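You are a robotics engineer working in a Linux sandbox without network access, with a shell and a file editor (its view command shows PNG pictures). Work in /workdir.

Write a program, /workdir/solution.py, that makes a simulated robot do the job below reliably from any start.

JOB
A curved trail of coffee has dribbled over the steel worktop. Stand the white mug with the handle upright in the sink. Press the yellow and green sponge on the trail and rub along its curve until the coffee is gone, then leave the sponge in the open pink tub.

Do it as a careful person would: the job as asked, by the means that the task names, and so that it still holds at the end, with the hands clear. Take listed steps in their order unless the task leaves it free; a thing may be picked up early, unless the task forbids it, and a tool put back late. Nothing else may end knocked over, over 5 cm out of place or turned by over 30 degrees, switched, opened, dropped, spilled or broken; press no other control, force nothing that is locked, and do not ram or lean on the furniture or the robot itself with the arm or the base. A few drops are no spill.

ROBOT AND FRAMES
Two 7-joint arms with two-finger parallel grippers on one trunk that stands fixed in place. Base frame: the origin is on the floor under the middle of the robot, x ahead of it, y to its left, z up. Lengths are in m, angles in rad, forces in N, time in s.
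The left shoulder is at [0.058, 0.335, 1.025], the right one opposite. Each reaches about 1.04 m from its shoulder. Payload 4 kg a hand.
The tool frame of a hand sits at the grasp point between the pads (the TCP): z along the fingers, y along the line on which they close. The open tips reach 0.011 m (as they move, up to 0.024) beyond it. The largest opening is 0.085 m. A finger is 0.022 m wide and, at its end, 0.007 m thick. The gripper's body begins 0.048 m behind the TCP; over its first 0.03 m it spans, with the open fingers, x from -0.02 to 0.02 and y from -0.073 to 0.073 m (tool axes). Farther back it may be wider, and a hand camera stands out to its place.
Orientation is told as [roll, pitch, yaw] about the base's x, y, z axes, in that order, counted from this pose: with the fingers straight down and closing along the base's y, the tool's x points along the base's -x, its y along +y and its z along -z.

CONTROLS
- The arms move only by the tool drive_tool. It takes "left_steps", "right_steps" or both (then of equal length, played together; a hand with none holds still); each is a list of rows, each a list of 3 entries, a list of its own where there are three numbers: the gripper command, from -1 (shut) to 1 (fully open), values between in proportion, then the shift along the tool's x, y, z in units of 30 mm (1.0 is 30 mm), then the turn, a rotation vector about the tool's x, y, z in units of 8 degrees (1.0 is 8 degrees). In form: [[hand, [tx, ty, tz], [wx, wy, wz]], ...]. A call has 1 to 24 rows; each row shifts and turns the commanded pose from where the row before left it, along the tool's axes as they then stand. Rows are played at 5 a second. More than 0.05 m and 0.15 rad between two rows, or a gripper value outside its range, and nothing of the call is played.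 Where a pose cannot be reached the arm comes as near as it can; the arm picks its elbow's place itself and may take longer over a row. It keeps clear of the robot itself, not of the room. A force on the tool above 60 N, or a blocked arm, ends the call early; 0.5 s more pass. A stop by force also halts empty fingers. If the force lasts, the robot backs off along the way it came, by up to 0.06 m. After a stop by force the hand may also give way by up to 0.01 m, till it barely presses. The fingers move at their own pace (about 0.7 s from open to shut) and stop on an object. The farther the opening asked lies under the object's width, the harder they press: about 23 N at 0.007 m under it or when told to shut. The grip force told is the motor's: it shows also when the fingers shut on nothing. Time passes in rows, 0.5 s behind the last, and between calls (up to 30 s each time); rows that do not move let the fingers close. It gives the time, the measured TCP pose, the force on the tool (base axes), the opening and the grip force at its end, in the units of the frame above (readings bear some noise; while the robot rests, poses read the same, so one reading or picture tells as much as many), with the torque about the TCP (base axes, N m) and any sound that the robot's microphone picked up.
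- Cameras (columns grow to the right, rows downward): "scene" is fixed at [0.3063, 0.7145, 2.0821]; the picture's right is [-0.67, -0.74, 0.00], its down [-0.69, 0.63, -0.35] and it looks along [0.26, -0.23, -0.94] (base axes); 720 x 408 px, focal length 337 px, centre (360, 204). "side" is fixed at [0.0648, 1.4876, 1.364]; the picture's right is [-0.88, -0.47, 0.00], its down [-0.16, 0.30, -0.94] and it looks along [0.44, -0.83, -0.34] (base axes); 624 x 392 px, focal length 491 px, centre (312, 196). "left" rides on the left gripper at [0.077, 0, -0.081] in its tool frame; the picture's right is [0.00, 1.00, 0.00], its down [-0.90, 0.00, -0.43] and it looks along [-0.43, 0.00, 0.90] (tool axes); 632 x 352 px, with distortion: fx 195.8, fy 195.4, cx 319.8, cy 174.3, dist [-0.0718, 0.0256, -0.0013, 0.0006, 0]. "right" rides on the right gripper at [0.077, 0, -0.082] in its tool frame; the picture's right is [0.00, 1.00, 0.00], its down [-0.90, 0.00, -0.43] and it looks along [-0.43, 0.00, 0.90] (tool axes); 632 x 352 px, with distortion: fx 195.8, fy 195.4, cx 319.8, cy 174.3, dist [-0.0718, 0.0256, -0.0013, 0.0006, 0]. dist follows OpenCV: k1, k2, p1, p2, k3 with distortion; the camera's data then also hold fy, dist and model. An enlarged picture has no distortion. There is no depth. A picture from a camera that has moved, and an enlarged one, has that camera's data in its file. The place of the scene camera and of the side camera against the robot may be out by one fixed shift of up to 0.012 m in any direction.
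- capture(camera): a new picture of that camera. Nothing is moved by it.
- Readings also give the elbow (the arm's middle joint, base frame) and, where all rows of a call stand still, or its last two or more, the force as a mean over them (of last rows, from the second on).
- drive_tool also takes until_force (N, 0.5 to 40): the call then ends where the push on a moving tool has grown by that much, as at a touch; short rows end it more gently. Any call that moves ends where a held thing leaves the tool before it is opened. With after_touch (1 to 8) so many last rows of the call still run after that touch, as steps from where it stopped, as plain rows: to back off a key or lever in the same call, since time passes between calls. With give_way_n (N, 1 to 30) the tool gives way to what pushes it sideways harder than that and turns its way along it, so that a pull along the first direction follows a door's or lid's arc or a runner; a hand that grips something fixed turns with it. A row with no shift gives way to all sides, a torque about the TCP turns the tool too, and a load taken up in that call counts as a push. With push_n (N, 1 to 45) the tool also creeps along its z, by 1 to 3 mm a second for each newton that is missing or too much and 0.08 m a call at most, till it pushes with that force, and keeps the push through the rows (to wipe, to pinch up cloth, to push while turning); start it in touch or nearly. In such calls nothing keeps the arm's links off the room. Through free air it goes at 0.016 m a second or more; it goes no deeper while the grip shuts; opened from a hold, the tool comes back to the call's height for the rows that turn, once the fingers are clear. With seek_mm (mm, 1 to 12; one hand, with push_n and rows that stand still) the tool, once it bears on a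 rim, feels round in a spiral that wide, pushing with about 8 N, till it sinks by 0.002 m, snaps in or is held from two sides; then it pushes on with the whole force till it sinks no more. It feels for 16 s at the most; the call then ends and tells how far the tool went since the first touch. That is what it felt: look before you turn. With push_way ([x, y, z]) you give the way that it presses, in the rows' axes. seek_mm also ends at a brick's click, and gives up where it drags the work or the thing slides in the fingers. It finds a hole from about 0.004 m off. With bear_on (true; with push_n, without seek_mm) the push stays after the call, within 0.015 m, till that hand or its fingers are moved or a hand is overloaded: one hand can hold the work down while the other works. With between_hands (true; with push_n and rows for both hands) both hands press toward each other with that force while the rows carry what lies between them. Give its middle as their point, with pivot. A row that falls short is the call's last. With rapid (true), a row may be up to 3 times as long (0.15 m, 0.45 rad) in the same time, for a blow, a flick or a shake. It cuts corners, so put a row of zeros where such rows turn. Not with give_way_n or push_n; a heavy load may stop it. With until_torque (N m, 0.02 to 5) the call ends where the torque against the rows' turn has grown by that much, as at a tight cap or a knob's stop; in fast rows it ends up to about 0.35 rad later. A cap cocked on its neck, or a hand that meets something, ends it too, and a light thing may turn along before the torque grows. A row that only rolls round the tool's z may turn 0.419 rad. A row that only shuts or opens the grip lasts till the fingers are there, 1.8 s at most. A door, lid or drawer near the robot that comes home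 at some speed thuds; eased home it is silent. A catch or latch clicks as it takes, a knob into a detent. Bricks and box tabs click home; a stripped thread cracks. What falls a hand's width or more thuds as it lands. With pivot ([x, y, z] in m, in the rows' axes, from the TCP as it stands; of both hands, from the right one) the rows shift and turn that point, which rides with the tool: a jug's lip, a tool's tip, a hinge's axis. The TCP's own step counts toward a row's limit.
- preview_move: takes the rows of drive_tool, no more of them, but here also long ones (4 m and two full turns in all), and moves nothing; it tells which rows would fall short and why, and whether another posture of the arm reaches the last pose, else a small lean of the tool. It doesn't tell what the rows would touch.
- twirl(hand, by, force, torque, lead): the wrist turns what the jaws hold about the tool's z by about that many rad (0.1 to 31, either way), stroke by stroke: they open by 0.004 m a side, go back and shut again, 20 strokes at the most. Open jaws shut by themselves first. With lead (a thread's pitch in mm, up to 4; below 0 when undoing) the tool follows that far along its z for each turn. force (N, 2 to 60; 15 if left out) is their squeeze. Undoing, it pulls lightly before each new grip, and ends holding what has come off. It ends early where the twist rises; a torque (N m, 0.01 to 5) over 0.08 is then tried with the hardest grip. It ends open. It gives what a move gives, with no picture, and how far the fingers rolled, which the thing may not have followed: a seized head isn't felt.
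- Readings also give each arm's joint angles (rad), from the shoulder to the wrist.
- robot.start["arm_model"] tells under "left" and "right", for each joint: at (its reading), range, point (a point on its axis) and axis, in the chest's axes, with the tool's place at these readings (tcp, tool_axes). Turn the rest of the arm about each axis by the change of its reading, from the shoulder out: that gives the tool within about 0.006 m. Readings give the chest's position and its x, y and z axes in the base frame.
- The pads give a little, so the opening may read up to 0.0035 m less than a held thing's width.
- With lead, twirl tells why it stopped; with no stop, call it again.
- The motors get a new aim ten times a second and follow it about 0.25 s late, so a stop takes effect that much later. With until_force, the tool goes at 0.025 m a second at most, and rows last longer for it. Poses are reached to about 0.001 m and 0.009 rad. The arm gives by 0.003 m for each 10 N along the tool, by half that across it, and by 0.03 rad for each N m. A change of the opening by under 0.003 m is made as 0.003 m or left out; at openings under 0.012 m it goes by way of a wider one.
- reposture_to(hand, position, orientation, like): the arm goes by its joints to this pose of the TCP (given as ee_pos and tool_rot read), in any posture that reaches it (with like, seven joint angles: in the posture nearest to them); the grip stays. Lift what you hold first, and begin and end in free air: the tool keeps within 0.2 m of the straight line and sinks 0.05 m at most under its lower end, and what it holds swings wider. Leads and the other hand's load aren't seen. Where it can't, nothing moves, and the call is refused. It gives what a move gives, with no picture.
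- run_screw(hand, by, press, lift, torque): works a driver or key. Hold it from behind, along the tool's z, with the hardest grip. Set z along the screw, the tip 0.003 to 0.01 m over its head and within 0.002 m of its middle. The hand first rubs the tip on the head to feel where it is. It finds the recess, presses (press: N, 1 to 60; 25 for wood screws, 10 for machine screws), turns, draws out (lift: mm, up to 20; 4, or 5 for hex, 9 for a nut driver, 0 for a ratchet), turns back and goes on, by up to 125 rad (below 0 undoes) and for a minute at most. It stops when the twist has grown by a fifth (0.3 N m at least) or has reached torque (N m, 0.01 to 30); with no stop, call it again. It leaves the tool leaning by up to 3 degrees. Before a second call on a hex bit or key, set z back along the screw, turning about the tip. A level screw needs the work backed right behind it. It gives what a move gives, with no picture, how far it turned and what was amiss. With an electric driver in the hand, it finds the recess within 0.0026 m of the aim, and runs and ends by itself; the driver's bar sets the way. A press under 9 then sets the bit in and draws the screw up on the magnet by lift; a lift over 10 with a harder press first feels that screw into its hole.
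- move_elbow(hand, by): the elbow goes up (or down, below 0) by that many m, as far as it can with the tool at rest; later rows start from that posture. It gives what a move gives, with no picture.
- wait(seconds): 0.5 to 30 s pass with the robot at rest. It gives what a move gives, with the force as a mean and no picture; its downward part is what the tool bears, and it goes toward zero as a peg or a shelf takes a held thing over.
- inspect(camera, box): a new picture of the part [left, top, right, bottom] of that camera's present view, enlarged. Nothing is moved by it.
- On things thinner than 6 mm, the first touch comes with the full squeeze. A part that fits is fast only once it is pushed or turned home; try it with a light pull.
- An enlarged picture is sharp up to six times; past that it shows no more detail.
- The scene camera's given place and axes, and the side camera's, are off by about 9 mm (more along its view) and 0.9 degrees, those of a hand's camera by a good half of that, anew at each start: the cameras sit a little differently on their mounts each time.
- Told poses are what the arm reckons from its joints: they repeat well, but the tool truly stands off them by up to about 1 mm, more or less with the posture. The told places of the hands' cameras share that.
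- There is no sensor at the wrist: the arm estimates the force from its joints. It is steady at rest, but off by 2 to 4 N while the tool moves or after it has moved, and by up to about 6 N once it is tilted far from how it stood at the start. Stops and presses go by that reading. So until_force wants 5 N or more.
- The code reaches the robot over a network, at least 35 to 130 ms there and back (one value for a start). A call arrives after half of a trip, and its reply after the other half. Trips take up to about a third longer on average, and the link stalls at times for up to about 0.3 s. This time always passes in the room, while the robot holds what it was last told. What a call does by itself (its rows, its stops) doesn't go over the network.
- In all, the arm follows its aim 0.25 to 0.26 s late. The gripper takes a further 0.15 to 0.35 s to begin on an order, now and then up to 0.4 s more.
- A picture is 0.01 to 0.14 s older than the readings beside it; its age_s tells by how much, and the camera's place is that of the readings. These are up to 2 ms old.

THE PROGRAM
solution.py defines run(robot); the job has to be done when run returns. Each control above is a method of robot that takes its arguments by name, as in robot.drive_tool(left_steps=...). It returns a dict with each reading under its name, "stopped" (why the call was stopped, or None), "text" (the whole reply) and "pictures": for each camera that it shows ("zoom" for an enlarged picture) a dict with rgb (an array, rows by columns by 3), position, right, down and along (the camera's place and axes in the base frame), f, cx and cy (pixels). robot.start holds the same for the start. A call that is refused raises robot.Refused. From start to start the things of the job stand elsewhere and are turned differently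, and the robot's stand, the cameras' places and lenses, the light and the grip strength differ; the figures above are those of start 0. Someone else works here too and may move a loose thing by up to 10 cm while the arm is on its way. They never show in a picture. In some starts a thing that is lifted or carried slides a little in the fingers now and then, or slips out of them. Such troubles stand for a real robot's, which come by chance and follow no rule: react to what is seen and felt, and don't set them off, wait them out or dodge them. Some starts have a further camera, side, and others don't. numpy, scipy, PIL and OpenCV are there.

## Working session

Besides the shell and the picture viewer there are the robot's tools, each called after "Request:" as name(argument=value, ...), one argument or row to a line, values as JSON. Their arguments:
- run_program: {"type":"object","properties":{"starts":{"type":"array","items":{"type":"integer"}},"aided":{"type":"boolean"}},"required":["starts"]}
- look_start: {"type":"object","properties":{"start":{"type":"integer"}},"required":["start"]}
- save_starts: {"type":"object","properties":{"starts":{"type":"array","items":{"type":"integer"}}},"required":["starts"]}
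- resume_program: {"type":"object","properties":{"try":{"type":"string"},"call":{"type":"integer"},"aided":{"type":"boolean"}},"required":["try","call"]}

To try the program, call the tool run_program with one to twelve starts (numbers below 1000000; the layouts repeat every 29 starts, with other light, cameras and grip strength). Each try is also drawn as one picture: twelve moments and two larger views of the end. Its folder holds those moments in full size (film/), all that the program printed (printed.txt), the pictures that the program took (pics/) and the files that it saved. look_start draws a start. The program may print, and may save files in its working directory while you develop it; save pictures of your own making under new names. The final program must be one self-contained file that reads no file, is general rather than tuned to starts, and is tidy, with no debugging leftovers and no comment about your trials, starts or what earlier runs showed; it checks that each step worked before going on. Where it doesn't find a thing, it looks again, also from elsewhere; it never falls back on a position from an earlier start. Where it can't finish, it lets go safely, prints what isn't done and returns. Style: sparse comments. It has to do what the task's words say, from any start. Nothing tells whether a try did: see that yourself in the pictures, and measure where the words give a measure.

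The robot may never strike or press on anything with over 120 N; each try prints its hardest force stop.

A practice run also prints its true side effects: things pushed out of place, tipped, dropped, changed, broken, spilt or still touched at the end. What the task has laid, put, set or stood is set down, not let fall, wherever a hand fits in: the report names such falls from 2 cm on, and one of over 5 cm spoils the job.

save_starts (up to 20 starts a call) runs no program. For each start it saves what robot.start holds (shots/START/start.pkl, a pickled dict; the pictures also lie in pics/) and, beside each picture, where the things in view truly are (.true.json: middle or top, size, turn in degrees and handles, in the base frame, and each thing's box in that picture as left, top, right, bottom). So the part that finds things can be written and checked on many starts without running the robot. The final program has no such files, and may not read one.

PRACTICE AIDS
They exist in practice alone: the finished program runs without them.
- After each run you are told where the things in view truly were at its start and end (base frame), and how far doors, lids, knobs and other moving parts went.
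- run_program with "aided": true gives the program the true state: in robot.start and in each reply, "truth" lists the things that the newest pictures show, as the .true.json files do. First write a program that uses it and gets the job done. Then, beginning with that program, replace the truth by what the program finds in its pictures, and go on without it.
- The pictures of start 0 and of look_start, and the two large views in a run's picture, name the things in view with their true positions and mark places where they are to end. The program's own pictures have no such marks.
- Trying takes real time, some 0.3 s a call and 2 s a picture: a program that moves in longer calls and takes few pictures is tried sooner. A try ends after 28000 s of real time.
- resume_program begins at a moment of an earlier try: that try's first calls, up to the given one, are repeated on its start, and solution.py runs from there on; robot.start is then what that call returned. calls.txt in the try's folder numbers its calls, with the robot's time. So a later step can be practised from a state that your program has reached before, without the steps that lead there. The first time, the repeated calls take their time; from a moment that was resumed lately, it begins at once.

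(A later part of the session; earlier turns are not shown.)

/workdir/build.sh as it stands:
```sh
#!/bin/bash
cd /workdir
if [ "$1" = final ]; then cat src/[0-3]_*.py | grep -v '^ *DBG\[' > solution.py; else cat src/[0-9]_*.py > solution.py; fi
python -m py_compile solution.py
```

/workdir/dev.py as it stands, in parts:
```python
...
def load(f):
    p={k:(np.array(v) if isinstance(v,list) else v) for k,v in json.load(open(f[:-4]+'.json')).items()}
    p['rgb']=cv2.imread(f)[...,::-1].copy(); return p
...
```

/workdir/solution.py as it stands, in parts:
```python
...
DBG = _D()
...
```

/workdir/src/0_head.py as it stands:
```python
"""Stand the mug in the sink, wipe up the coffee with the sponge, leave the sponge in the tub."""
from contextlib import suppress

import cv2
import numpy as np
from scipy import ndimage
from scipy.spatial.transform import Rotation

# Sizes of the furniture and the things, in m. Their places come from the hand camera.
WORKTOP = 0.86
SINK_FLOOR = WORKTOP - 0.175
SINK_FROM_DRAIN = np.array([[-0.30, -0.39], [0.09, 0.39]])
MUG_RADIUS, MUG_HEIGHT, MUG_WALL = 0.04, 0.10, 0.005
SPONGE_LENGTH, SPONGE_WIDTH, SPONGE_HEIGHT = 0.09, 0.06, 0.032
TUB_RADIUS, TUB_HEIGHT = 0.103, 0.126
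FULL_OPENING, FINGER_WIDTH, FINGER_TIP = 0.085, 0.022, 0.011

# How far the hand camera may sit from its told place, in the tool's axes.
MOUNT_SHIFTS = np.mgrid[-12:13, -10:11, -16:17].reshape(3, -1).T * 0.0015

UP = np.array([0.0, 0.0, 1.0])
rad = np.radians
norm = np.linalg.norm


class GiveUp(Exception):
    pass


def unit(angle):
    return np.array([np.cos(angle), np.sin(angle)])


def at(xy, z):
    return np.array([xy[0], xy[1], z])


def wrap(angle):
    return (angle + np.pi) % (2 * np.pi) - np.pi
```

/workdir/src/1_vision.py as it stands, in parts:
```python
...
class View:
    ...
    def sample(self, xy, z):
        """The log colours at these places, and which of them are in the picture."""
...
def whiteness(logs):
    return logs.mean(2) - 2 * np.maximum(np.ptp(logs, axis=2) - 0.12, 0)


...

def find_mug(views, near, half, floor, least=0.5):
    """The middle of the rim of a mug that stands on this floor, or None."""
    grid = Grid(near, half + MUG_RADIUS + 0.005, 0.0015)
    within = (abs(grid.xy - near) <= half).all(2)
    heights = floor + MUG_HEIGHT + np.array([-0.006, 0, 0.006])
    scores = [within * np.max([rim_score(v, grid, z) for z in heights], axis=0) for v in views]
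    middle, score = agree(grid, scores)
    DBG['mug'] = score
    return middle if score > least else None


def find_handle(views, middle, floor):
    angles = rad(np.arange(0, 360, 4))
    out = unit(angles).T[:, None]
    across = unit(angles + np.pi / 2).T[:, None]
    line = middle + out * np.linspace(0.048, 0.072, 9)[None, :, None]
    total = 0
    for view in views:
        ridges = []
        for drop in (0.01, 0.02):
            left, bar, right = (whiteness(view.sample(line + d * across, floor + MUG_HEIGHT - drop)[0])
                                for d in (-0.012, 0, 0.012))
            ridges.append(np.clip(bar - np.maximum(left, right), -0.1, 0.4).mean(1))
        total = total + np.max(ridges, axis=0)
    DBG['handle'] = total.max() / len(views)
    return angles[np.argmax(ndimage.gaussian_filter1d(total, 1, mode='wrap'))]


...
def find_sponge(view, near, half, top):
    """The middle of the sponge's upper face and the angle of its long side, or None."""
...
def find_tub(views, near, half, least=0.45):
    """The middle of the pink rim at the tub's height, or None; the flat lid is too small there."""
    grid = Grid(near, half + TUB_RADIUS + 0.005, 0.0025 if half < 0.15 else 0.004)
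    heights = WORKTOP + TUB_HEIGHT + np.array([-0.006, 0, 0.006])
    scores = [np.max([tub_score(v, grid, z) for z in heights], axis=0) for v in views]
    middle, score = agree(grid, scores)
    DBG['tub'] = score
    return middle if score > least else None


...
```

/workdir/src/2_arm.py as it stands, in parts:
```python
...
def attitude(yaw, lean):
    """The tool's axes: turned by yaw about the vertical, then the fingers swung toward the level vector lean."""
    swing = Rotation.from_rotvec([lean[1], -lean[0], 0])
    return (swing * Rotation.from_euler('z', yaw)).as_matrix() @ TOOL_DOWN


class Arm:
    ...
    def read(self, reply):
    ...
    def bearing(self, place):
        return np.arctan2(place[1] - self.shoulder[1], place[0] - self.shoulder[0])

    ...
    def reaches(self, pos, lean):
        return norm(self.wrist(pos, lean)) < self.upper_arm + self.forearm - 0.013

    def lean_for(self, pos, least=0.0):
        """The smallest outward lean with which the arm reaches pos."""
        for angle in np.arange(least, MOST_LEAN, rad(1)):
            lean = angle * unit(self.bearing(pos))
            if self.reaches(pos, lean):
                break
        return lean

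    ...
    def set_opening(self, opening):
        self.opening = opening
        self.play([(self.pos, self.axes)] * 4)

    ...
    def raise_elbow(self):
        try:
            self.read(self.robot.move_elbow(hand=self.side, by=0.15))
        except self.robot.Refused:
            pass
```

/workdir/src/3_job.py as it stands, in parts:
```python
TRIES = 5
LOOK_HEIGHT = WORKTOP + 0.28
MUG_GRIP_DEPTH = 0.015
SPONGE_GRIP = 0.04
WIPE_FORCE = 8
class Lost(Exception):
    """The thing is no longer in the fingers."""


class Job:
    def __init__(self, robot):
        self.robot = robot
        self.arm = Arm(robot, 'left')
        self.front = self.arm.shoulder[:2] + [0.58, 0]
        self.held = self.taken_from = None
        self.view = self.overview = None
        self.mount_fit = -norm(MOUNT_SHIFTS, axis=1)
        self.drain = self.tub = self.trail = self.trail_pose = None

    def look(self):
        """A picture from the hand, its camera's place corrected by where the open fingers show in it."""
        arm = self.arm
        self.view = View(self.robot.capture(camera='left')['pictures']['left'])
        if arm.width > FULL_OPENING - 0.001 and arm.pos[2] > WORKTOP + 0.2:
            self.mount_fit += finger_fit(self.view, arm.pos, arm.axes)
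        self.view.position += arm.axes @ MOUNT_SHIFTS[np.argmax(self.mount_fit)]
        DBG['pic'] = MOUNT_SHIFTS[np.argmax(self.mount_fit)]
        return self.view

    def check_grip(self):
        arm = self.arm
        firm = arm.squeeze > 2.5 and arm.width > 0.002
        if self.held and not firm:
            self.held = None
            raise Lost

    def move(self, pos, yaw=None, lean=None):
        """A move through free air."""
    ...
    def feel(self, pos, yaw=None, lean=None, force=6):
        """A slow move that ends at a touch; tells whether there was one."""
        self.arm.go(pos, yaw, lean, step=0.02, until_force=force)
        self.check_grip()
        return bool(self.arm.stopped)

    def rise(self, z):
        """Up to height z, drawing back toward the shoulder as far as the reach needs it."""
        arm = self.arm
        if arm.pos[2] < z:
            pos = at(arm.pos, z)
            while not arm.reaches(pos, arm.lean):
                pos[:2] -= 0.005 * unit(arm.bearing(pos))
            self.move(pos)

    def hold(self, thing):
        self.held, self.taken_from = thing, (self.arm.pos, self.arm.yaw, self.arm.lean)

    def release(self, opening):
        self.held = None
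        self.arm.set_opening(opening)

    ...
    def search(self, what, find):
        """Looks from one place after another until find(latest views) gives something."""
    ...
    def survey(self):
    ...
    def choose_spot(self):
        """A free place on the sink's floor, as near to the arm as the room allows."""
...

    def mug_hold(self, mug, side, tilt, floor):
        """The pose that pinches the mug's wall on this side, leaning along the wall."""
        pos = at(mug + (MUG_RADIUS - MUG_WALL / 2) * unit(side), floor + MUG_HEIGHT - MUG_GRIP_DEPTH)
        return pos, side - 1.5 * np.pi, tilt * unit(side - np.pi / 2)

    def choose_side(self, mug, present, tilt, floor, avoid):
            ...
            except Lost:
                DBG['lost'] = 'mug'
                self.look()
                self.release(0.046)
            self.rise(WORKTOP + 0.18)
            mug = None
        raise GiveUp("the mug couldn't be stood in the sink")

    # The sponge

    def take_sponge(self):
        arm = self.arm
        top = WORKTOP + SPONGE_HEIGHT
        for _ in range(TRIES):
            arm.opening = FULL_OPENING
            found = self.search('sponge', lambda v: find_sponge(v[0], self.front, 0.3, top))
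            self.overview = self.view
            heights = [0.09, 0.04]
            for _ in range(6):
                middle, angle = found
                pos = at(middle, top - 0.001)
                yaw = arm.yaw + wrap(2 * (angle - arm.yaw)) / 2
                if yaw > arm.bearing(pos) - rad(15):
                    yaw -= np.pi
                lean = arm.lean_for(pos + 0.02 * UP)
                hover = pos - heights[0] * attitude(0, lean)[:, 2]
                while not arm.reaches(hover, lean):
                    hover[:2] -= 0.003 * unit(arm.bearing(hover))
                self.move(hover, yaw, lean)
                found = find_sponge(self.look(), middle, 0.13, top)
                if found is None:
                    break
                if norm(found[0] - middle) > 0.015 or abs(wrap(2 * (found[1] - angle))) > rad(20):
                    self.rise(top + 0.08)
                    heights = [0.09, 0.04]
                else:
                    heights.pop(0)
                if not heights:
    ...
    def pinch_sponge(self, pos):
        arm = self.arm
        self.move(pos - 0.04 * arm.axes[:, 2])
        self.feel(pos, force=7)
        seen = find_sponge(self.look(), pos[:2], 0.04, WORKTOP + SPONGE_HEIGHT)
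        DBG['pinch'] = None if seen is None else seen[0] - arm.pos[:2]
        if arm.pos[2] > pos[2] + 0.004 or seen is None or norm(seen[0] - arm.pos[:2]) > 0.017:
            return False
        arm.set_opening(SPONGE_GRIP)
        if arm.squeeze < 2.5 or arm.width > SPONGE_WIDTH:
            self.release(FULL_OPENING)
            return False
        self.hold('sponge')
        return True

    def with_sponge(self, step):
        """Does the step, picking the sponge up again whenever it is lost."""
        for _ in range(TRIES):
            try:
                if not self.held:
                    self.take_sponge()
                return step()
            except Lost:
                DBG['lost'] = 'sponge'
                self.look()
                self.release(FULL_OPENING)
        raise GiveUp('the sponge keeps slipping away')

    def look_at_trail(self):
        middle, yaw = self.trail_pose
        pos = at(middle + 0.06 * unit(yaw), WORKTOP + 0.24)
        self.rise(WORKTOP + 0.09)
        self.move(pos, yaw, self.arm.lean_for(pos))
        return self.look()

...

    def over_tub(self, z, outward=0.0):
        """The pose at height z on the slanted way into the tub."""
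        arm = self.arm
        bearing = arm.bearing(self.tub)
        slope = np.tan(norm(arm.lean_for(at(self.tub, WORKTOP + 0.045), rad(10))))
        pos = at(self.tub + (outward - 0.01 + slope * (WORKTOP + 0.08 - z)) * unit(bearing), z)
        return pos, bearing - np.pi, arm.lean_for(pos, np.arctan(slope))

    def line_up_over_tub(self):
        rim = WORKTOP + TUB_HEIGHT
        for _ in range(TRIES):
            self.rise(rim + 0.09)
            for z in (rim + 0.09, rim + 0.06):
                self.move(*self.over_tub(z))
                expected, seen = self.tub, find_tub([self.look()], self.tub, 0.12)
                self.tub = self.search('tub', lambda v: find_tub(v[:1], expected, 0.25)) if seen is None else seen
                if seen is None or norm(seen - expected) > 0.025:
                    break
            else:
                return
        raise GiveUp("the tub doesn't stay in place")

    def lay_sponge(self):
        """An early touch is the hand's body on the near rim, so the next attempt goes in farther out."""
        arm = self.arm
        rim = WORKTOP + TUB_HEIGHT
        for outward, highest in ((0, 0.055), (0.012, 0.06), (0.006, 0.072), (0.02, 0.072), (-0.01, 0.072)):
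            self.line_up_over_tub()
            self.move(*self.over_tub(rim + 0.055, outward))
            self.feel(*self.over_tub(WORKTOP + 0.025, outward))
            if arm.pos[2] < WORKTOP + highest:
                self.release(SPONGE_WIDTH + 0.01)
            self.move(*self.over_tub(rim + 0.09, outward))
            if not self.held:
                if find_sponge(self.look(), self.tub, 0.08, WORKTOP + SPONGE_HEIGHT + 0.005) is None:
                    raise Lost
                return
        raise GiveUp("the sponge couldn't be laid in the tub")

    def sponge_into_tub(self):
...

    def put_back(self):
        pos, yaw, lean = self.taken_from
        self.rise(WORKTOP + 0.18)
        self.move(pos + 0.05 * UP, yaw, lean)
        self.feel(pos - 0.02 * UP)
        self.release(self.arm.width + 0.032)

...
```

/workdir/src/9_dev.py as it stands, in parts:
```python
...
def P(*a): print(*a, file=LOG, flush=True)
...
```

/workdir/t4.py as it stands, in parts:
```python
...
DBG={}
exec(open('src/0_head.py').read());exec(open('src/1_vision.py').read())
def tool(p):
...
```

View /workdir/v/m.png

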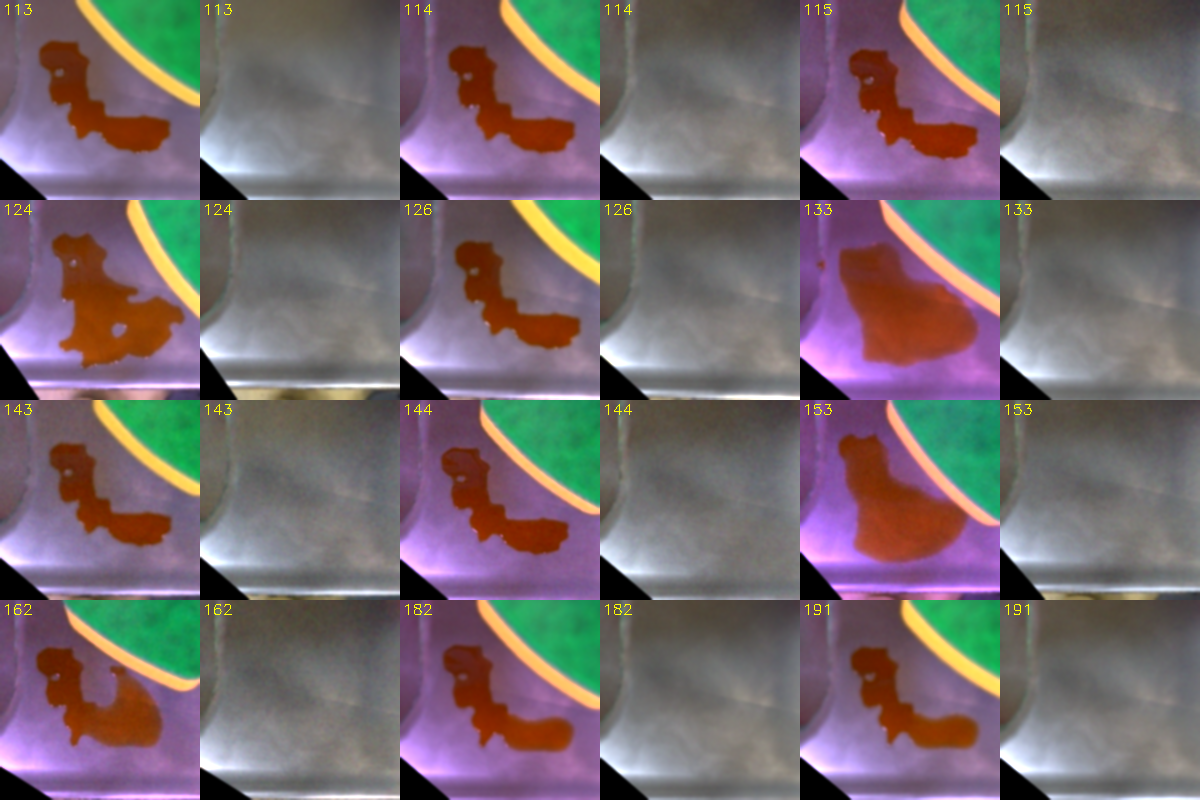

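```bash
cd /workdir && cp -r src src_batch012 && python - <<'E'
import re
def sub(path, pairs):
    s=open(path).read()
    for a,b in pairs:
        assert s.count(a)==1,(s.count(a),a)
        s=s.replace(a,b)
    open(path,'w').write(s)

sub('src/1_vision.py',[
("def find_handle(views, middle, floor):\n    angles", 'def find_handle(view, middle):\n    """The direction in which the handle stands off a mug on the worktop."""\n    angles'),
("""    total = 0
    for view in views:
        ridges = []
        for drop in (0.01, 0.02):
            left, bar, right = (whiteness(view.sample(line + d * across, floor + MUG_HEIGHT - drop)[0])
                                for d in (-0.012, 0, 0.012))
            ridges.append(np.clip(bar - np.maximum(left, right), -0.1, 0.4).mean(1))
        total = total + np.max(ridges, axis=0)
    DBG['handle'] = total.max() / len(views)
    return angles[np.argmax(ndimage.gaussian_filter1d(total, 1, mode='wrap'))]
""","""    ridges = []
    for drop in (0.01, 0.02):
        left, bar, right = (whiteness(view.sample(line + d * across, WORKTOP + MUG_HEIGHT - drop)[0])
                            for d in (-0.012, 0, 0.012))
        ridges.append(np.clip(bar - np.maximum(left, right), -0.1, 0.4).mean(1))
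    return angles[np.argmax(ndimage.gaussian_filter1d(np.max(ridges, axis=0), 1, mode='wrap'))]
"""),
("def find_mug(views, near, half, floor, least=0.5):","def find_mug(views, near, half, floor=WORKTOP, least=0.5):"),
])

sub('src/2_arm.py',[
("""        try:
            self.read(self.robot.move_elbow(hand=self.side, by=0.15))
        except self.robot.Refused:
            pass
""","""        with suppress(self.robot.Refused):
            self.read(self.robot.move_elbow(hand=self.side, by=0.15))
"""),
])

s=open('src/3_job.py').read()
a=s.index("    def mug_hold("); b=s.index("    # The sponge")
s=s[:a]+'''    def choose_side(self, mug, present, tilt, avoid):
        def merit(side):
            pos, _, lean = mug_hold(mug, side, tilt)
            clear = min([abs(wrap(side - a)) for a in avoid] + [rad(60)])
            near_tub = norm(pos[:2] - self.tub) < TUB_RADIUS + 0.09
            too_far = not self.arm.reaches(pos + 0.05 * UP, lean)
            return clear - 0.2 * abs(side - rad(100)) - 0.1 * abs(side - present) - 0.5 * near_tub - 2 * too_far

        return max(rad(np.arange(15, 171, 5)), key=merit)

    def hover_over_mug(self, mug, side, tilt):
        pos, yaw, lean = mug_hold(mug, side, tilt)
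        pos = pos + at(-0.03 * unit(side - np.pi / 2), 0.1)
        self.arm.opening = MUG_OPENING
        self.move(self.arm.within_reach(pos, lean), yaw, lean)
        return self.look()

    def take_mug(self, mug, tilt, avoid):
        """Looks from above and again from close by, following the mug if it has moved; tells whether it is held."""
        side = rad(100)
        for _ in range(2 * TRIES):
            view = self.hover_over_mug(mug, side, tilt)
            seen = find_mug([view], mug, 0.12)
            if seen is None:
                return False
            best = self.choose_side(seen, side, tilt, avoid + [find_handle(view, seen)])
            settled = norm(seen - mug) < 0.025 and abs(best - side) < rad(12)
            mug, side = seen, best
            if settled:
                pos, yaw, lean = mug_hold(mug, side, tilt)
                self.move(pos + 0.043 * UP, yaw, lean)
                mug = find_mug([self.look()], mug, 0.12, least=0.4)
                if mug is None:
                    return False
                if norm(mug - seen) < 0.015:
                    return self.pinch_mug(pos, side, avoid)
                self.rise(pos[2] + 0.09)
        return False

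    def pinch_mug(self, pos, side, avoid):
        arm = self.arm
        self.feel(pos, force=8)
        if arm.pos[2] > pos[2] + 0.006:
            avoid.append(side)
            return False
        arm.set_opening(0)
        if 0.002 < arm.width < 0.013:
            self.hold()
            return True
        if arm.width > 0.002:
            avoid.append(side)
        self.release(MUG_OPENING)
        return False

    def lower_mug(self, pos):
        self.move(pos + 0.1 * UP)
        self.move(pos + 0.05 * UP)
        for force in (6, 9):
            if self.feel(pos - 0.02 * UP, force=force) and self.arm.pos[2] < pos[2] + 0.03:
                return
        raise GiveUp("the mug didn't come down on the sink's floor")

    def stand_mug(self, spot, side, tilt):
        """Sets the mug down in the sink; tells whether it is then seen upright there."""
        pos, yaw, lean = mug_hold(spot, side, tilt, SINK_FLOOR)
        near_wall = self.drain[1] + SINK_FROM_DRAIN[0, 1]
        entry = at([pos[0], min(near_wall + 0.14, pos[1])], WORKTOP + MUG_HEIGHT + 0.04)
        self.rise(entry[2])
        self.move(entry, yaw, lean)
        with suppress(Lost):
            self.lower_mug(pos)
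        self.release(0.04)
        self.move(self.arm.pos + 0.06 * UP)
        stands = False
        for place in (at(0.5 * (pos + entry), WORKTOP + 0.09), entry + 0.03 * UP):
            self.move(place)
            stands = stands or find_mug([self.look()], spot, 0.06, SINK_FLOOR) is not None
        return stands

    def mug_into_sink(self):
        def mug_on_worktop(views):
            return find_mug(views[:2], self.front, 0.25) if len(views) > 1 else None

        arm = self.arm
        mug = mug_on_worktop(self.survey())
        spot = self.choose_spot()
        side = arm.bearing(spot) + np.pi / 2
        tilt = norm(arm.lean_for(mug_hold(spot, side, 0, SINK_FLOOR)[0] + 0.1 * UP, rad(8)))
        avoid = []
        for _ in range(TRIES):
            if mug is None:
                arm.opening = FULL_OPENING
                mug = self.search('mug', mug_on_worktop)
            try:
                if self.take_mug(mug, tilt, avoid) and self.stand_mug(spot, side, tilt):
                    return
            except Lost:
                DBG['lost'] = 'mug'
                self.release(MUG_OPENING)
            self.rise(WORKTOP + 0.18)
            mug = None
        raise GiveUp("the mug couldn't be stood in the sink")

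'''+s[b:]
open('src/3_job.py','w').write(s)

sub('src/3_job.py',[
("MUG_GRIP_DEPTH = 0.015\n","MUG_GRIP_DEPTH, MUG_OPENING = 0.015, 0.046\n"),
('''    """The thing is no longer in the fingers."""

''','''    """The thing is no longer in the fingers."""


def mug_hold(mug, side, tilt, floor=WORKTOP):
    """The pose that pinches the mug's wall on this side, leaning along the wall."""
    pos = at(mug + (MUG_RADIUS - MUG_WALL / 2) * unit(side), floor + MUG_HEIGHT - MUG_GRIP_DEPTH)
    return pos, side - 1.5 * np.pi, tilt * unit(side - np.pi / 2)

'''),
("""        self.held = self.taken_from = None
        self.view = self.overview = None
""","""        self.held = False
        self.taken_from = self.view = self.overview = None
"""),
("""            self.held = None
            raise Lost""","""            self.held = False
            raise Lost"""),
('''        """Up to height z, drawing back toward the shoulder as far as the reach needs it."""
        arm = self.arm
        if arm.pos[2] < z:
            pos = at(arm.pos, z)
            while not arm.reaches(pos, arm.lean):
                pos[:2] -= 0.005 * unit(arm.bearing(pos))
            self.move(pos)

    def hold(self, thing):
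        self.held, self.taken_from = thing, (self.arm.pos, self.arm.yaw, self.arm.lean)

    def release(self, opening):
        self.held = None
''','''        arm = self.arm
        if arm.pos[2] < z:
            self.move(arm.within_reach(at(arm.pos, z), arm.lean))

    def hold(self):
        self.held, self.taken_from = True, (self.arm.pos, self.arm.yaw, self.arm.lean)

    def release(self, opening):
        self.held = False
'''),
("""                hover = pos - heights[0] * attitude(0, lean)[:, 2]
                while not arm.reaches(hover, lean):
                    hover[:2] -= 0.003 * unit(arm.bearing(hover))
                self.move(hover, yaw, lean)
""","""                self.move(arm.within_reach(pos - heights[0] * attitude(0, lean)[:, 2], lean), yaw, lean)
"""),
("        self.hold('sponge')\n","        self.hold()\n"),
("""                DBG['lost'] = 'sponge'
                self.look()
""","""                DBG['lost'] = 'sponge'
"""),
('''            self.line_up_over_tub()
            self.move(*self.over_tub(rim + 0.055, outward))
            self.feel(*self.over_tub(WORKTOP + 0.025, outward))
            if arm.pos[2] < WORKTOP + highest:
                self.release(SPONGE_WIDTH + 0.01)
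            self.move(*self.over_tub(rim + 0.09, outward))
            if not self.held:
                if find_sponge(self.look(), self.tub, 0.08, WORKTOP + SPONGE_HEIGHT + 0.005) is None:
                    raise Lost
                return
        raise GiveUp("the sponge couldn't be laid in the tub")
''','''            with suppress(Lost):
                self.line_up_over_tub()
                self.move(*self.over_tub(rim + 0.055, outward))
                self.feel(*self.over_tub(WORKTOP + 0.025, outward))
            if not self.held or arm.pos[2] < WORKTOP + highest:
                self.release(SPONGE_WIDTH + 0.01)
            self.move(*self.over_tub(rim + 0.09, outward))
            if not self.held:
                return self.check_sponge_in_tub()
        raise GiveUp("the sponge couldn't be laid in the tub")

    def check_sponge_in_tub(self):
        for _ in range(2):
            if find_sponge(self.look(), self.tub, 0.08, WORKTOP + SPONGE_HEIGHT + 0.005) is not None:
                return
            self.move(*self.over_tub(WORKTOP + TUB_HEIGHT + 0.05))
        self.move(*self.over_tub(WORKTOP + TUB_HEIGHT + 0.09))
        raise Lost
'''),
("    def look_at_trail(self):","    # The coffee\n\n    def look_at_trail(self):"),
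("    def over_tub(self, z, outward=0.0):","    # The tub\n\n    def over_tub(self, z, outward=0.0):"),
("    def put_back(self):","    # The end\n\n    def put_back(self):"),
])
sub('src/2_arm.py',[
('''    def lean_for(self''','''    def within_reach(self, pos, lean):
        """The place pos, drawn back toward the shoulder as far as the reach needs it."""
        while not self.reaches(pos, lean):
            pos = pos - at(0.004 * unit(self.bearing(pos)), 0)
        return pos

    def lean_for(self'''),
])
s=open('src/3_job.py').read()
s=s.replace("        rim = WORKTOP + TUB_HEIGHT\n","").replace("rim + 0.0","TUB_RIM + 0.0").replace("WORKTOP + TUB_HEIGHT","TUB_RIM")
open('src/3_job.py','w').write(s)
sub('src/1_vision.py',[("WORKTOP + TUB_HEIGHT","TUB_RIM")])
sub('src/0_head.py',[("TUB_RADIUS, TUB_HEIGHT = 0.103, 0.126","TUB_RADIUS, TUB_RIM = 0.103, WORKTOP + 0.126")])
E
grep -n "TUB_HEIGHT" src/*; ./build.sh final; python -m pyflakes solution.py; python -m pycodestyle --max-line-length=120 solution.py; awk 'length>120' solution.py; sed -n '/# The sponge/,$p' solution.py
```

```text
    # The sponge

    def take_sponge(self):
        arm = self.arm
        top = WORKTOP + SPONGE_HEIGHT
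        for _ in range(TRIES):
            arm.opening = FULL_OPENING
            found = self.search('sponge', lambda v: find_sponge(v[0], self.front, 0.3, top))
            self.overview = self.view
            heights = [0.09, 0.04]
            for _ in range(6):
                middle, angle = found
                pos = at(middle, top - 0.001)
                yaw = arm.yaw + wrap(2 * (angle - arm.yaw)) / 2
                if yaw > arm.bearing(pos) - rad(15):
                    yaw -= np.pi
                lean = arm.lean_for(pos + 0.02 * UP)
                self.move(arm.within_reach(pos - heights[0] * attitude(0, lean)[:, 2], lean), yaw, lean)
                found = find_sponge(self.look(), middle, 0.13, top)
                if found is None:
                    break
                if norm(found[0] - middle) > 0.015 or abs(wrap(2 * (found[1] - angle))) > rad(20):
                    self.rise(top + 0.08)
                    heights = [0.09, 0.04]
                else:
                    heights.pop(0)
                if not heights:
                    if self.pinch_sponge(at(found[0], pos[2])):
                        return
                    break
        raise GiveUp("the sponge couldn't be picked up")

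    def pinch_sponge(self, pos):
        arm = self.arm
        self.move(pos - 0.04 * arm.axes[:, 2])
        self.feel(pos, force=7)
        seen = find_sponge(self.look(), pos[:2], 0.04, WORKTOP + SPONGE_HEIGHT)
        if arm.pos[2] > pos[2] + 0.004 or seen is None or norm(seen[0] - arm.pos[:2]) > 0.017:
            return False
        arm.set_opening(SPONGE_GRIP)
        if arm.squeeze < 2.5 or arm.width > SPONGE_WIDTH:
            self.release(FULL_OPENING)
            return False
        self.hold()
        return True

    def with_sponge(self, step):
        """Does the step, picking the sponge up again whenever it is lost."""
        for _ in range(TRIES):
            try:
                if not self.held:
                    self.take_sponge()
                return step()
            except Lost:
                self.release(FULL_OPENING)
        raise GiveUp('the sponge keeps slipping away')

    # The coffee

    def look_at_trail(self):
        middle, yaw = self.trail_pose
        pos = at(middle + 0.06 * unit(yaw), WORKTOP + 0.24)
        self.rise(WORKTOP + 0.09)
        self.move(pos, yaw, self.arm.lean_for(pos))
        return self.look()

    def locate_trail(self):
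        def aim(trail):
            points = trail[0].xy[trail[1]]
            across = np.arctan2(*main_axes(points)[::-1, 1])
            limit = self.arm.bearing(points.mean(0)) - rad(15)
            self.trail_pose = points.mean(0), limit - (limit - across) % np.pi

        rough = find_trail(self.overview, self.front, 0.3)
        for _ in range(3):
            aim(rough or self.search('trail', lambda v: find_trail(v[0], self.front, 0.3)))
            self.trail = find_trail(self.look_at_trail(), self.trail_pose[0], 0.16)
            if self.trail:
                return
            rough = None
        raise GiveUp("the trail wasn't found")

    def rub(self, line):
        arm = self.arm
        touch = WORKTOP + SPONGE_HEIGHT
        self.move(at(line[0], touch + 0.03), self.trail_pose[1], arm.lean_for(at(line[0], touch + 0.03)))
        self.feel(at(line[0], touch - 0.008))
        axes = arm.axes
        for _ in range(3):
            stroke = [*line[1:], *line[-2::-1]]
            arm.play([(at(p, arm.pos[2]), axes) for p in stroke], push_n=WIPE_FORCE)
            self.check_grip()
            if arm.stopped:
                break

    def wipe(self):
        if self.trail is None:
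            self.locate_trail()
        grid, cells = self.trail
        overlap, before = 0.015, np.inf
        for _ in range(10):
            for line in lanes(grid.xy[cells], overlap):
                self.rub(line)
            view = self.look_at_trail()
            film, wet = stain_left(view, grid, cells), coffee_near(view, grid, cells)
            if wet.any():
                cells |= wet
                overlap, before = min(overlap + 0.007, 0.036), np.inf
            elif film < 0.035 and before - film < 0.008:
                return
            else:
                before = film
        raise GiveUp("the coffee doesn't come off")

    def wipe_trail(self):
        self.with_sponge(self.wipe)

    # The tub

    def over_tub(self, z, outward=0.0):
        """The pose at height z on the slanted way into the tub."""
        arm = self.arm
        bearing = arm.bearing(self.tub)
        slope = np.tan(norm(arm.lean_for(at(self.tub, WORKTOP + 0.045), rad(10))))
        pos = at(self.tub + (outward - 0.01 + slope * (WORKTOP + 0.08 - z)) * unit(bearing), z)
        return pos, bearing - np.pi, arm.lean_for(pos, np.arctan(slope))

    def line_up_over_tub(self):
        for _ in range(TRIES):
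            self.rise(TUB_RIM + 0.09)
            for z in (TUB_RIM + 0.09, TUB_RIM + 0.06):
                self.move(*self.over_tub(z))
                expected, seen = self.tub, find_tub([self.look()], self.tub, 0.12)
                self.tub = self.search('tub', lambda v: find_tub(v[:1], expected, 0.25)) if seen is None else seen
                if seen is None or norm(seen - expected) > 0.025:
                    break
            else:
                return
        raise GiveUp("the tub doesn't stay in place")

    def lay_sponge(self):
        """An early touch is the hand's body on the near rim, so the next attempt goes in farther out."""
        arm = self.arm
        for outward, highest in ((0, 0.055), (0.012, 0.06), (0.006, 0.072), (0.02, 0.072), (-0.01, 0.072)):
            with suppress(Lost):
                self.line_up_over_tub()
                self.move(*self.over_tub(TUB_RIM + 0.055, outward))
                self.feel(*self.over_tub(WORKTOP + 0.025, outward))
            if not self.held or arm.pos[2] < WORKTOP + highest:
                self.release(SPONGE_WIDTH + 0.01)
            self.move(*self.over_tub(TUB_RIM + 0.09, outward))
            if not self.held:
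                return self.check_sponge_in_tub()
        raise GiveUp("the sponge couldn't be laid in the tub")

    def check_sponge_in_tub(self):
        for _ in range(2):
            if find_sponge(self.look(), self.tub, 0.08, WORKTOP + SPONGE_HEIGHT + 0.005) is not None:
                return
            self.move(*self.over_tub(TUB_RIM + 0.05))
        self.move(*self.over_tub(TUB_RIM + 0.09))
        raise Lost

    def sponge_into_tub(self):
        self.with_sponge(self.lay_sponge)

    # The end

    def put_back(self):
        pos, yaw, lean = self.taken_from
        self.rise(WORKTOP + 0.18)
        self.move(pos + 0.05 * UP, yaw, lean)
        self.feel(pos - 0.02 * UP)
        self.release(self.arm.width + 0.032)

    def withdraw(self):
        with suppress(GiveUp, Lost, self.robot.Refused):
            if self.held:
                self.put_back()
        with suppress(GiveUp, Lost, self.robot.Refused):
            self.rise(WORKTOP + 0.2)
            self.move(at(self.front - [0.2, 0], LOOK_HEIGHT), lean=(0, 0))


def run(robot):
    job = Job(robot)
    steps = [('the mug into the sink', job.mug_into_sink), ('wiping up the coffee', job.wipe_trail),
             ('the sponge into the tub', job.sponge_into_tub)]
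    try:
        job.get_ready()
        while steps:
            steps[0][1]()
            steps.pop(0)
    except (GiveUp, robot.Refused) as trouble:
        print(f"Not done: {', '.join(name for name, _ in steps)} ({trouble}).")
    job.withdraw()
python3.13: No module named pyflakes
python3.13: No module named pycodestyle
```

```bash
cd /workdir && python - <<'E'
def sub(path, pairs):
    s=open(path).read()
    for a,b in pairs:
        assert s.count(a)==1,(s.count(a),a)
        s=s.replace(a,b)
    open(path,'w').write(s)
sub('src/2_arm.py',[('''        while not self.reaches(pos, lean):
            pos = pos - at(0.004 * unit(self.bearing(pos)), 0)
        return pos
''','''        places = [pos - at(back * unit(self.bearing(pos)), 0) for back in np.arange(0, 0.3, 0.004)]
        return next((place for place in places if self.reaches(place, lean)), pos)
''')])
sub('src/3_job.py',[("self.release(self.arm.width + 0.032)","self.release(min(self.arm.width + 0.032, FULL_OPENING))")])
s=open('src/3_job.py').read()
open('src/3_job.py','w').write(s.rstrip('\n')+'\n')
E
cat > inject.py <<'E'

# dev-only fault injection, chosen by the layout (aided runs only)
_run = run
def run(robot):
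    import re
    txt = json.dumps(robot.start.get('truth'), default=str)
    mug = [t for t in robot.start['truth'] if t.get('name') == 'mug'] if isinstance(robot.start['truth'], list) else None
    P(txt[:600])
    x = MODEKEY(robot)
    print('MODE', x)
    if x == 'A':
        _lm = Job.lower_mug
        def lm(j, pos):
            j.move(pos + 0.1 * UP); j.move(pos + 0.05 * UP); j.move(pos + 0.018 * UP)
            j.arm.set_opening(0.014); j.check_grip(); raise GiveUp('not lost')
        Job.lower_mug = lm
        _rub = Job.rub; n = [0]
        def rub(j, line):
            _rub(j, line); n[0] += 1
            if n[0] == 1:
                j.arm.set_opening(0.064); j.move(j.arm.pos + 0.05 * UP)
        Job.rub = rub
        _feel = Job.feel; m = [0]
        def feel(j, pos, yaw=None, lean=None, force=6):
            if traceback.extract_stack()[-2].name != 'lay_sponge': return _feel(j, pos, yaw, lean, force)
            m[0] += 1
            if m[0] == 1: return _feel(j, j.arm.pos + 0.6 * (pos - j.arm.pos), yaw, lean, force)
            _feel(j, j.arm.pos + 0.85 * (pos - j.arm.pos), yaw, lean, force)
            j.arm.set_opening(0.064); j.check_grip()
        Job.feel = feel
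        _fs = find_sponge; k = [0]
        def fs(*a):
            r = _fs(*a)
            if traceback.extract_stack()[-2].name == 'check_sponge_in_tub':
                k[0] += 1; print('in tub', r)
                if k[0] == 1: return None
            return r
        globals()['find_sponge'] = fs
        _fm = find_mug; q = [0]
        def fm(*a, **kw):
            r = _fm(*a, **kw)
            if traceback.extract_stack()[-2].name == 'stand_mug':
                q[0] += 1; print('in sink', r)
                if q[0] == 1: return None
            return r
        globals()['find_mug'] = fm
    if x == 'B':
        def lm(j, pos):
            j.move(pos + 0.1 * UP); j.move(pos + 0.05 * UP); raise GiveUp('test')
        Job.lower_mug = lm
    if x == 'C':
        _feel = Job.feel
        def feel(j, pos, yaw=None, lean=None, force=6):
            if traceback.extract_stack()[-2].name == 'lay_sponge': raise GiveUp('test')
            return _feel(j, pos, yaw, lean, force)
        Job.feel = feel
    _run(robot)
E
ls shots | head -30; python - <<'E'
import pickle
for s in (1,2,3,4,5,6):
    try:
        d=pickle.load(open(f'/workdir/shots/{s}/start.pkl','rb')); print(s,d['left_ee_pos'],d['right_ee_pos'])
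    except Exception as e: print(s,e)
E
```

```text
0
1
10
11
12
13
14
15
16
17
18
19
2
20
21
22
23
24
25
26
27
28
3
4
5
6
7
8
9
1 [0.3631, 0.4049, 1.1757] [0.4589, 0.0291, 1.1754]
2 [0.3418, 0.5067, 1.1751] [0.3711, 0.0632, 1.1761]
3 [0.302, 0.3469, 1.2282] [0.3721, 0.057, 1.1762]
4 [0.3267, 0.4353, 1.2034] [0.3762, 0.015, 1.176]
5 [0.3657, 0.4017, 1.1759] [0.4599, 0.0084, 1.1759]
6 [0.3614, 0.4054, 1.1758] [0.3727, 0.0523, 1.176]
```

```bash
cd /workdir && ./build.sh && sed -i '/txt = json/d;/mug = \[t for/d;/P(txt/d;/import re$/d' inject.py && cat >> solution.py <<'E'

def MODEKEY(robot):
    y = robot.start['left_ee_pos'][1]
    return 'A' if abs(y - 0.4049) < 0.002 or abs(y - 0.4353) < 0.002 else 'B' if abs(y - 0.5067) < 0.002 else 'C'
E
cat inject.py >> solution.py && python -m py_compile solution.py
```

```text
(no output)
```

Request:
run_program(
  starts=[1,2,3,4],
  aided=true,
)

```text
start 1: the program ran to its end; ended at 164 s after 100 calls; force stops 0; side effects: none; picture: runs/013_start1/film.png
truly, at the start (base frame, m): mug middle [0.628, 0.311, 0.91], turned -171.0 degrees; sink top [0.715, 0.9, 0.685], turned -90.0 degrees; sponge middle [0.73, 0.43, 0.876]; washing tub middle [0.78, 0.105, 0.923], turned -90.0 degrees; food waste bag middle [0.556, 0.088, 0.891], its own corners [[0.481, 0.183, 0.864], [0.486, -0.005, 0.864], [0.63, 0.01, 0.864], [0.631, 0.167, 0.864]], 63% lying open; draining tray middle [0.55, 0.097, 0.897], turned -90.0 degrees; chopping board middle [0.825, -0.041, 1.09], turned 180.0 degrees
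truly, at the end (base frame, m): mug middle [0.638, 0.877, 0.735], turned -137.0 degrees; sink top [0.715, 0.9, 0.685], turned -90.0 degrees; sponge middle [0.793, 0.125, 0.88]; washing tub middle [0.78, 0.105, 0.923], turned -90.0 degrees; draining tray middle [0.55, 0.097, 0.897], turned -90.0 degrees; food waste bag middle [0.556, 0.088, 0.891], its own corners [[0.481, 0.183, 0.864], [0.486, -0.005, 0.864], [0.63, 0.01, 0.864], [0.631, 0.167, 0.864]], 63% lying open; sieve middle [0.826, 0.425, 1.182], turned -90.0 degrees
truly, parts that move: tap spout turns from -35 (shut) to 25 (open) degrees: 0 at the start, 0 to 0 on the way, 0 at the end; left sink door turns from 0 (shut) to 95 (open) degrees: 0 at the start, 0 to 0 on the way, 0 at the end; right sink door turns from 0 (shut) to 95 (open) degrees: 0 at the start, 0 to 0 on the way, 0 at the end; dish soap pump slides from 0 (shut) to 13 (open) mm: -0 at the start, -0 to -0 on the way, -0 at the end; corner cupboard door turns from 0 (shut) to 95 (open) degrees: 0 at the start, 0 to 0 on the way, 0 at the end
MODE A
in sink [0.651 0.889]
in sink [0.651 0.887]
LOST sponge
in tub (array([0.795, 0.125]), np.float64(2.8501359044173578))
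in tub (array([0.793, 0.124]), np.float64(2.8819629431307314))

start 2: the program ran to its end; ended at 49 s after 28 calls; force stops 0; side effects: none; picture: runs/013_start2/film.png
truly, at the start (base frame, m): mug middle [0.65, 0.263, 0.91], turned 60.0 degrees; sink top [0.715, 0.85, 0.685], turned -90.0 degrees; sponge middle [0.662, 0.399, 0.876]; washing tub middle [0.78, 0.055, 0.923], turned -90.0 degrees; food waste bag middle [0.556, 0.038, 0.891], its own corners [[0.481, 0.133, 0.864], [0.486, -0.055, 0.864], [0.63, -0.04, 0.864], [0.631, 0.117, 0.864]], 63% lying open; draining tray middle [0.55, 0.047, 0.897], turned -90.0 degrees
truly, at the end (base frame, m): mug middle [0.648, 0.271, 0.91], turned 64.0 degrees; sink top [0.715, 0.85, 0.685], turned -90.0 degrees; sponge middle [0.662, 0.399, 0.876]; washing tub middle [0.78, 0.055, 0.923], turned -90.0 degrees; food waste bag middle [0.556, 0.038, 0.891], its own corners [[0.481, 0.133, 0.864], [0.486, -0.055, 0.864], [0.63, -0.04, 0.864], [0.631, 0.117, 0.864]], 63% lying open; draining tray middle [0.55, 0.047, 0.897], turned -90.0 degrees; sieve middle [0.827, 0.375, 1.182], turned -90.0 degrees
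truly, parts that move: tap spout turns from -35 (shut) to 25 (open) degrees: 0 at the start, 0 to 0 on the way, 0 at the end; left sink door turns from 0 (shut) to 95 (open) degrees: 0 at the start, 0 to 0 on the way, 0 at the end; right sink door turns from 0 (shut) to 95 (open) degrees: 0 at the start, 0 to 0 on the way, 0 at the end
MODE B
Not done: the mug into the sink, wiping up the coffee, the sponge into the tub (test).

start 3: the program ran to its end; ended at 160 s after 83 calls; force stops 0; side effects: none; picture: runs/013_start3/film.png
truly, at the start (base frame, m): mug middle [0.7, 0.263, 0.91], turned 60.0 degrees; sink top [0.765, 0.85, 0.685], turned -90.0 degrees; sponge middle [0.727, 0.397, 0.876]; washing tub middle [0.83, 0.055, 0.923], turned -90.0 degrees; food waste bag middle [0.606, 0.038, 0.891], its own corners [[0.531, 0.133, 0.864], [0.536, -0.055, 0.864], [0.68, -0.04, 0.864], [0.681, 0.117, 0.864]], 63% lying open; draining tray middle [0.6, 0.047, 0.897], turned -90.0 degrees
truly, at the end (base frame, m): mug middle [0.712, 0.838, 0.735], turned 65.0 degrees; sink top [0.765, 0.85, 0.685], turned -90.0 degrees; sponge middle [0.726, 0.395, 0.876]; washing tub middle [0.799, 0.065, 0.923], turned -110.0 degrees; draining tray middle [0.6, 0.047, 0.897], turned -90.0 degrees; food waste bag middle [0.606, 0.038, 0.891], its own corners [[0.531, 0.133, 0.864], [0.536, -0.055, 0.864], [0.68, -0.04, 0.864], [0.681, 0.117, 0.864]], 63% lying open; sieve middle [0.877, 0.375, 1.182], turned -90.0 degrees
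truly, parts that move: tap spout turns from -35 (shut) to 25 (open) degrees: 0 at the start, 0 to 0 on the way, 0 at the end; left sink door turns from 0 (shut) to 95 (open) degrees: 0 at the start, 0 to 0 on the way, 0 at the end; right sink door turns from 0 (shut) to 95 (open) degrees: 0 at the start, 0 to 0 on the way, 0 at the end; corner cupboard door turns from 0 (shut) to 95 (open) degrees: 0 at the start, 0 to 0 on the way, 0 at the end
MODE C
Not done: the sponge into the tub (test).

start 4: the program ran to its end; ended at 163 s after 102 calls; force stops 0; side effects: none; picture: runs/013_start4/film.png
truly, at the start (base frame, m): mug middle [0.65, 0.313, 0.91], turned 60.0 degrees; sink top [0.715, 0.9, 0.685], turned -90.0 degrees; sponge middle [0.651, 0.447, 0.876]; washing tub middle [0.78, 0.105, 0.923], turned -90.0 degrees; food waste bag middle [0.556, 0.088, 0.891], its own corners [[0.481, 0.183, 0.864], [0.486, -0.005, 0.864], [0.63, 0.01, 0.864], [0.631, 0.167, 0.864]], 63% lying open; draining tray middle [0.55, 0.097, 0.897], turned -90.0 degrees
truly, at the end (base frame, m): mug middle [0.661, 0.897, 0.735], turned 72.0 degrees; sink top [0.715, 0.9, 0.685], turned -90.0 degrees; sponge middle [0.795, 0.101, 0.88]; washing tub middle [0.78, 0.105, 0.923], turned -90.0 degrees; draining tray middle [0.55, 0.097, 0.897], turned -90.0 degrees; food waste bag middle [0.556, 0.088, 0.891], its own corners [[0.481, 0.183, 0.864], [0.486, -0.005, 0.864], [0.63, 0.01, 0.864], [0.631, 0.167, 0.864]], 63% lying open; sieve middle [0.826, 0.425, 1.182], turned -90.0 degrees
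truly, parts that move: tap spout turns from -35 (shut) to 25 (open) degrees: 0 at the start, 0 to 0 on the way, 0 at the end; left sink door turns from 0 (shut) to 95 (open) degrees: 0 at the start, 0 to 0 on the way, 0 at the end; right sink door turns from 0 (shut) to 95 (open) degrees: 0 at the start, 0 to 0 on the way, 0 at the end; corner cupboard door turns from 0 (shut) to 95 (open) degrees: 0 at the start, 0 to 0 on the way, 0 at the end
MODE A
in sink [0.656 0.88 ]
in sink [0.658 0.877]
LOST sponge
in tub (array([0.796, 0.102]), np.float64(2.8357138218501428))
in tub (array([0.796, 0.102]), np.float64(2.83870774754761))
```

```bash
cd /workdir && grep -v "pic \[" runs/013_start3/log.txt | cut -c1-170 | awk '/tub|^ *mug|put_back|withdraw|rise/' | head -70; ls runs/013_start3/film | head -20
```

```text
       tub 0.586
       mug 0.693
       mug 0.826
       mug 0.888
       mug 0.737
rise/move 30.4 [0.668 0.275 0.997] -145 [16. 11.] w 0.0076 31.0 e0.04 Fz -4.6  
       mug 1.0
rise/move 64.6 [0.73  0.392 0.947] -186 [-0. -0.] w 0.0391 6.2 e0.04 Fz -2.5  
rise/move 84.8 [0.562 0.289 0.945] -41 [-0. -1.] w 0.0407 6.8 e0.01 Fz -0.4  
rise/move 102.2 [0.562 0.287 0.947] -41 [-0.  0.] w 0.0407 6.2 e0.03 Fz -2.1  
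rise/move 119.7 [0.562 0.288 0.946] -41 [-0. -1.] w 0.0412 6.2 e0.04 Fz -2.3  
rise/move 137.5 [0.563 0.289 0.946] -41 [-0.  0.] w 0.0412 6.6 e0.06 Fz -0.9  
line_up_over_tub/move 145.0 [0.763 0.08  1.077] -199 [22. -8.] w 0.0412 6.6 e0.01 Fz -0.7  
       tub 0.766
line_up_over_tub/move 146.7 [0.777 0.067 1.046] -200 [21. -8.] w 0.0412 6.9 e0.01 Fz -2.1  
       tub 0.756
put_back/move 150.7 [0.729 0.393 0.946] -186 [0. 0.] w 0.0412 6.9 e0.00 Fz -1.2  
rise/move 157.4 [0.686 0.39  1.06 ] -186 [-0.  0.] w 0.0731 0.1 e0.00 Fz -0.9  
withdraw/move 159.7 [0.435 0.329 1.139] -186 [-0.  0.] w 0.0731 0.0 e0.01 Fz -0.5  
00_0s.png
01_16s.png
02_27s.png
03_40s.png
04_56s.png
05_69s.png
06_84s.png
07_98s.png
08_112s.png
09_126s.png
10_145s.png
11_160s.png
```

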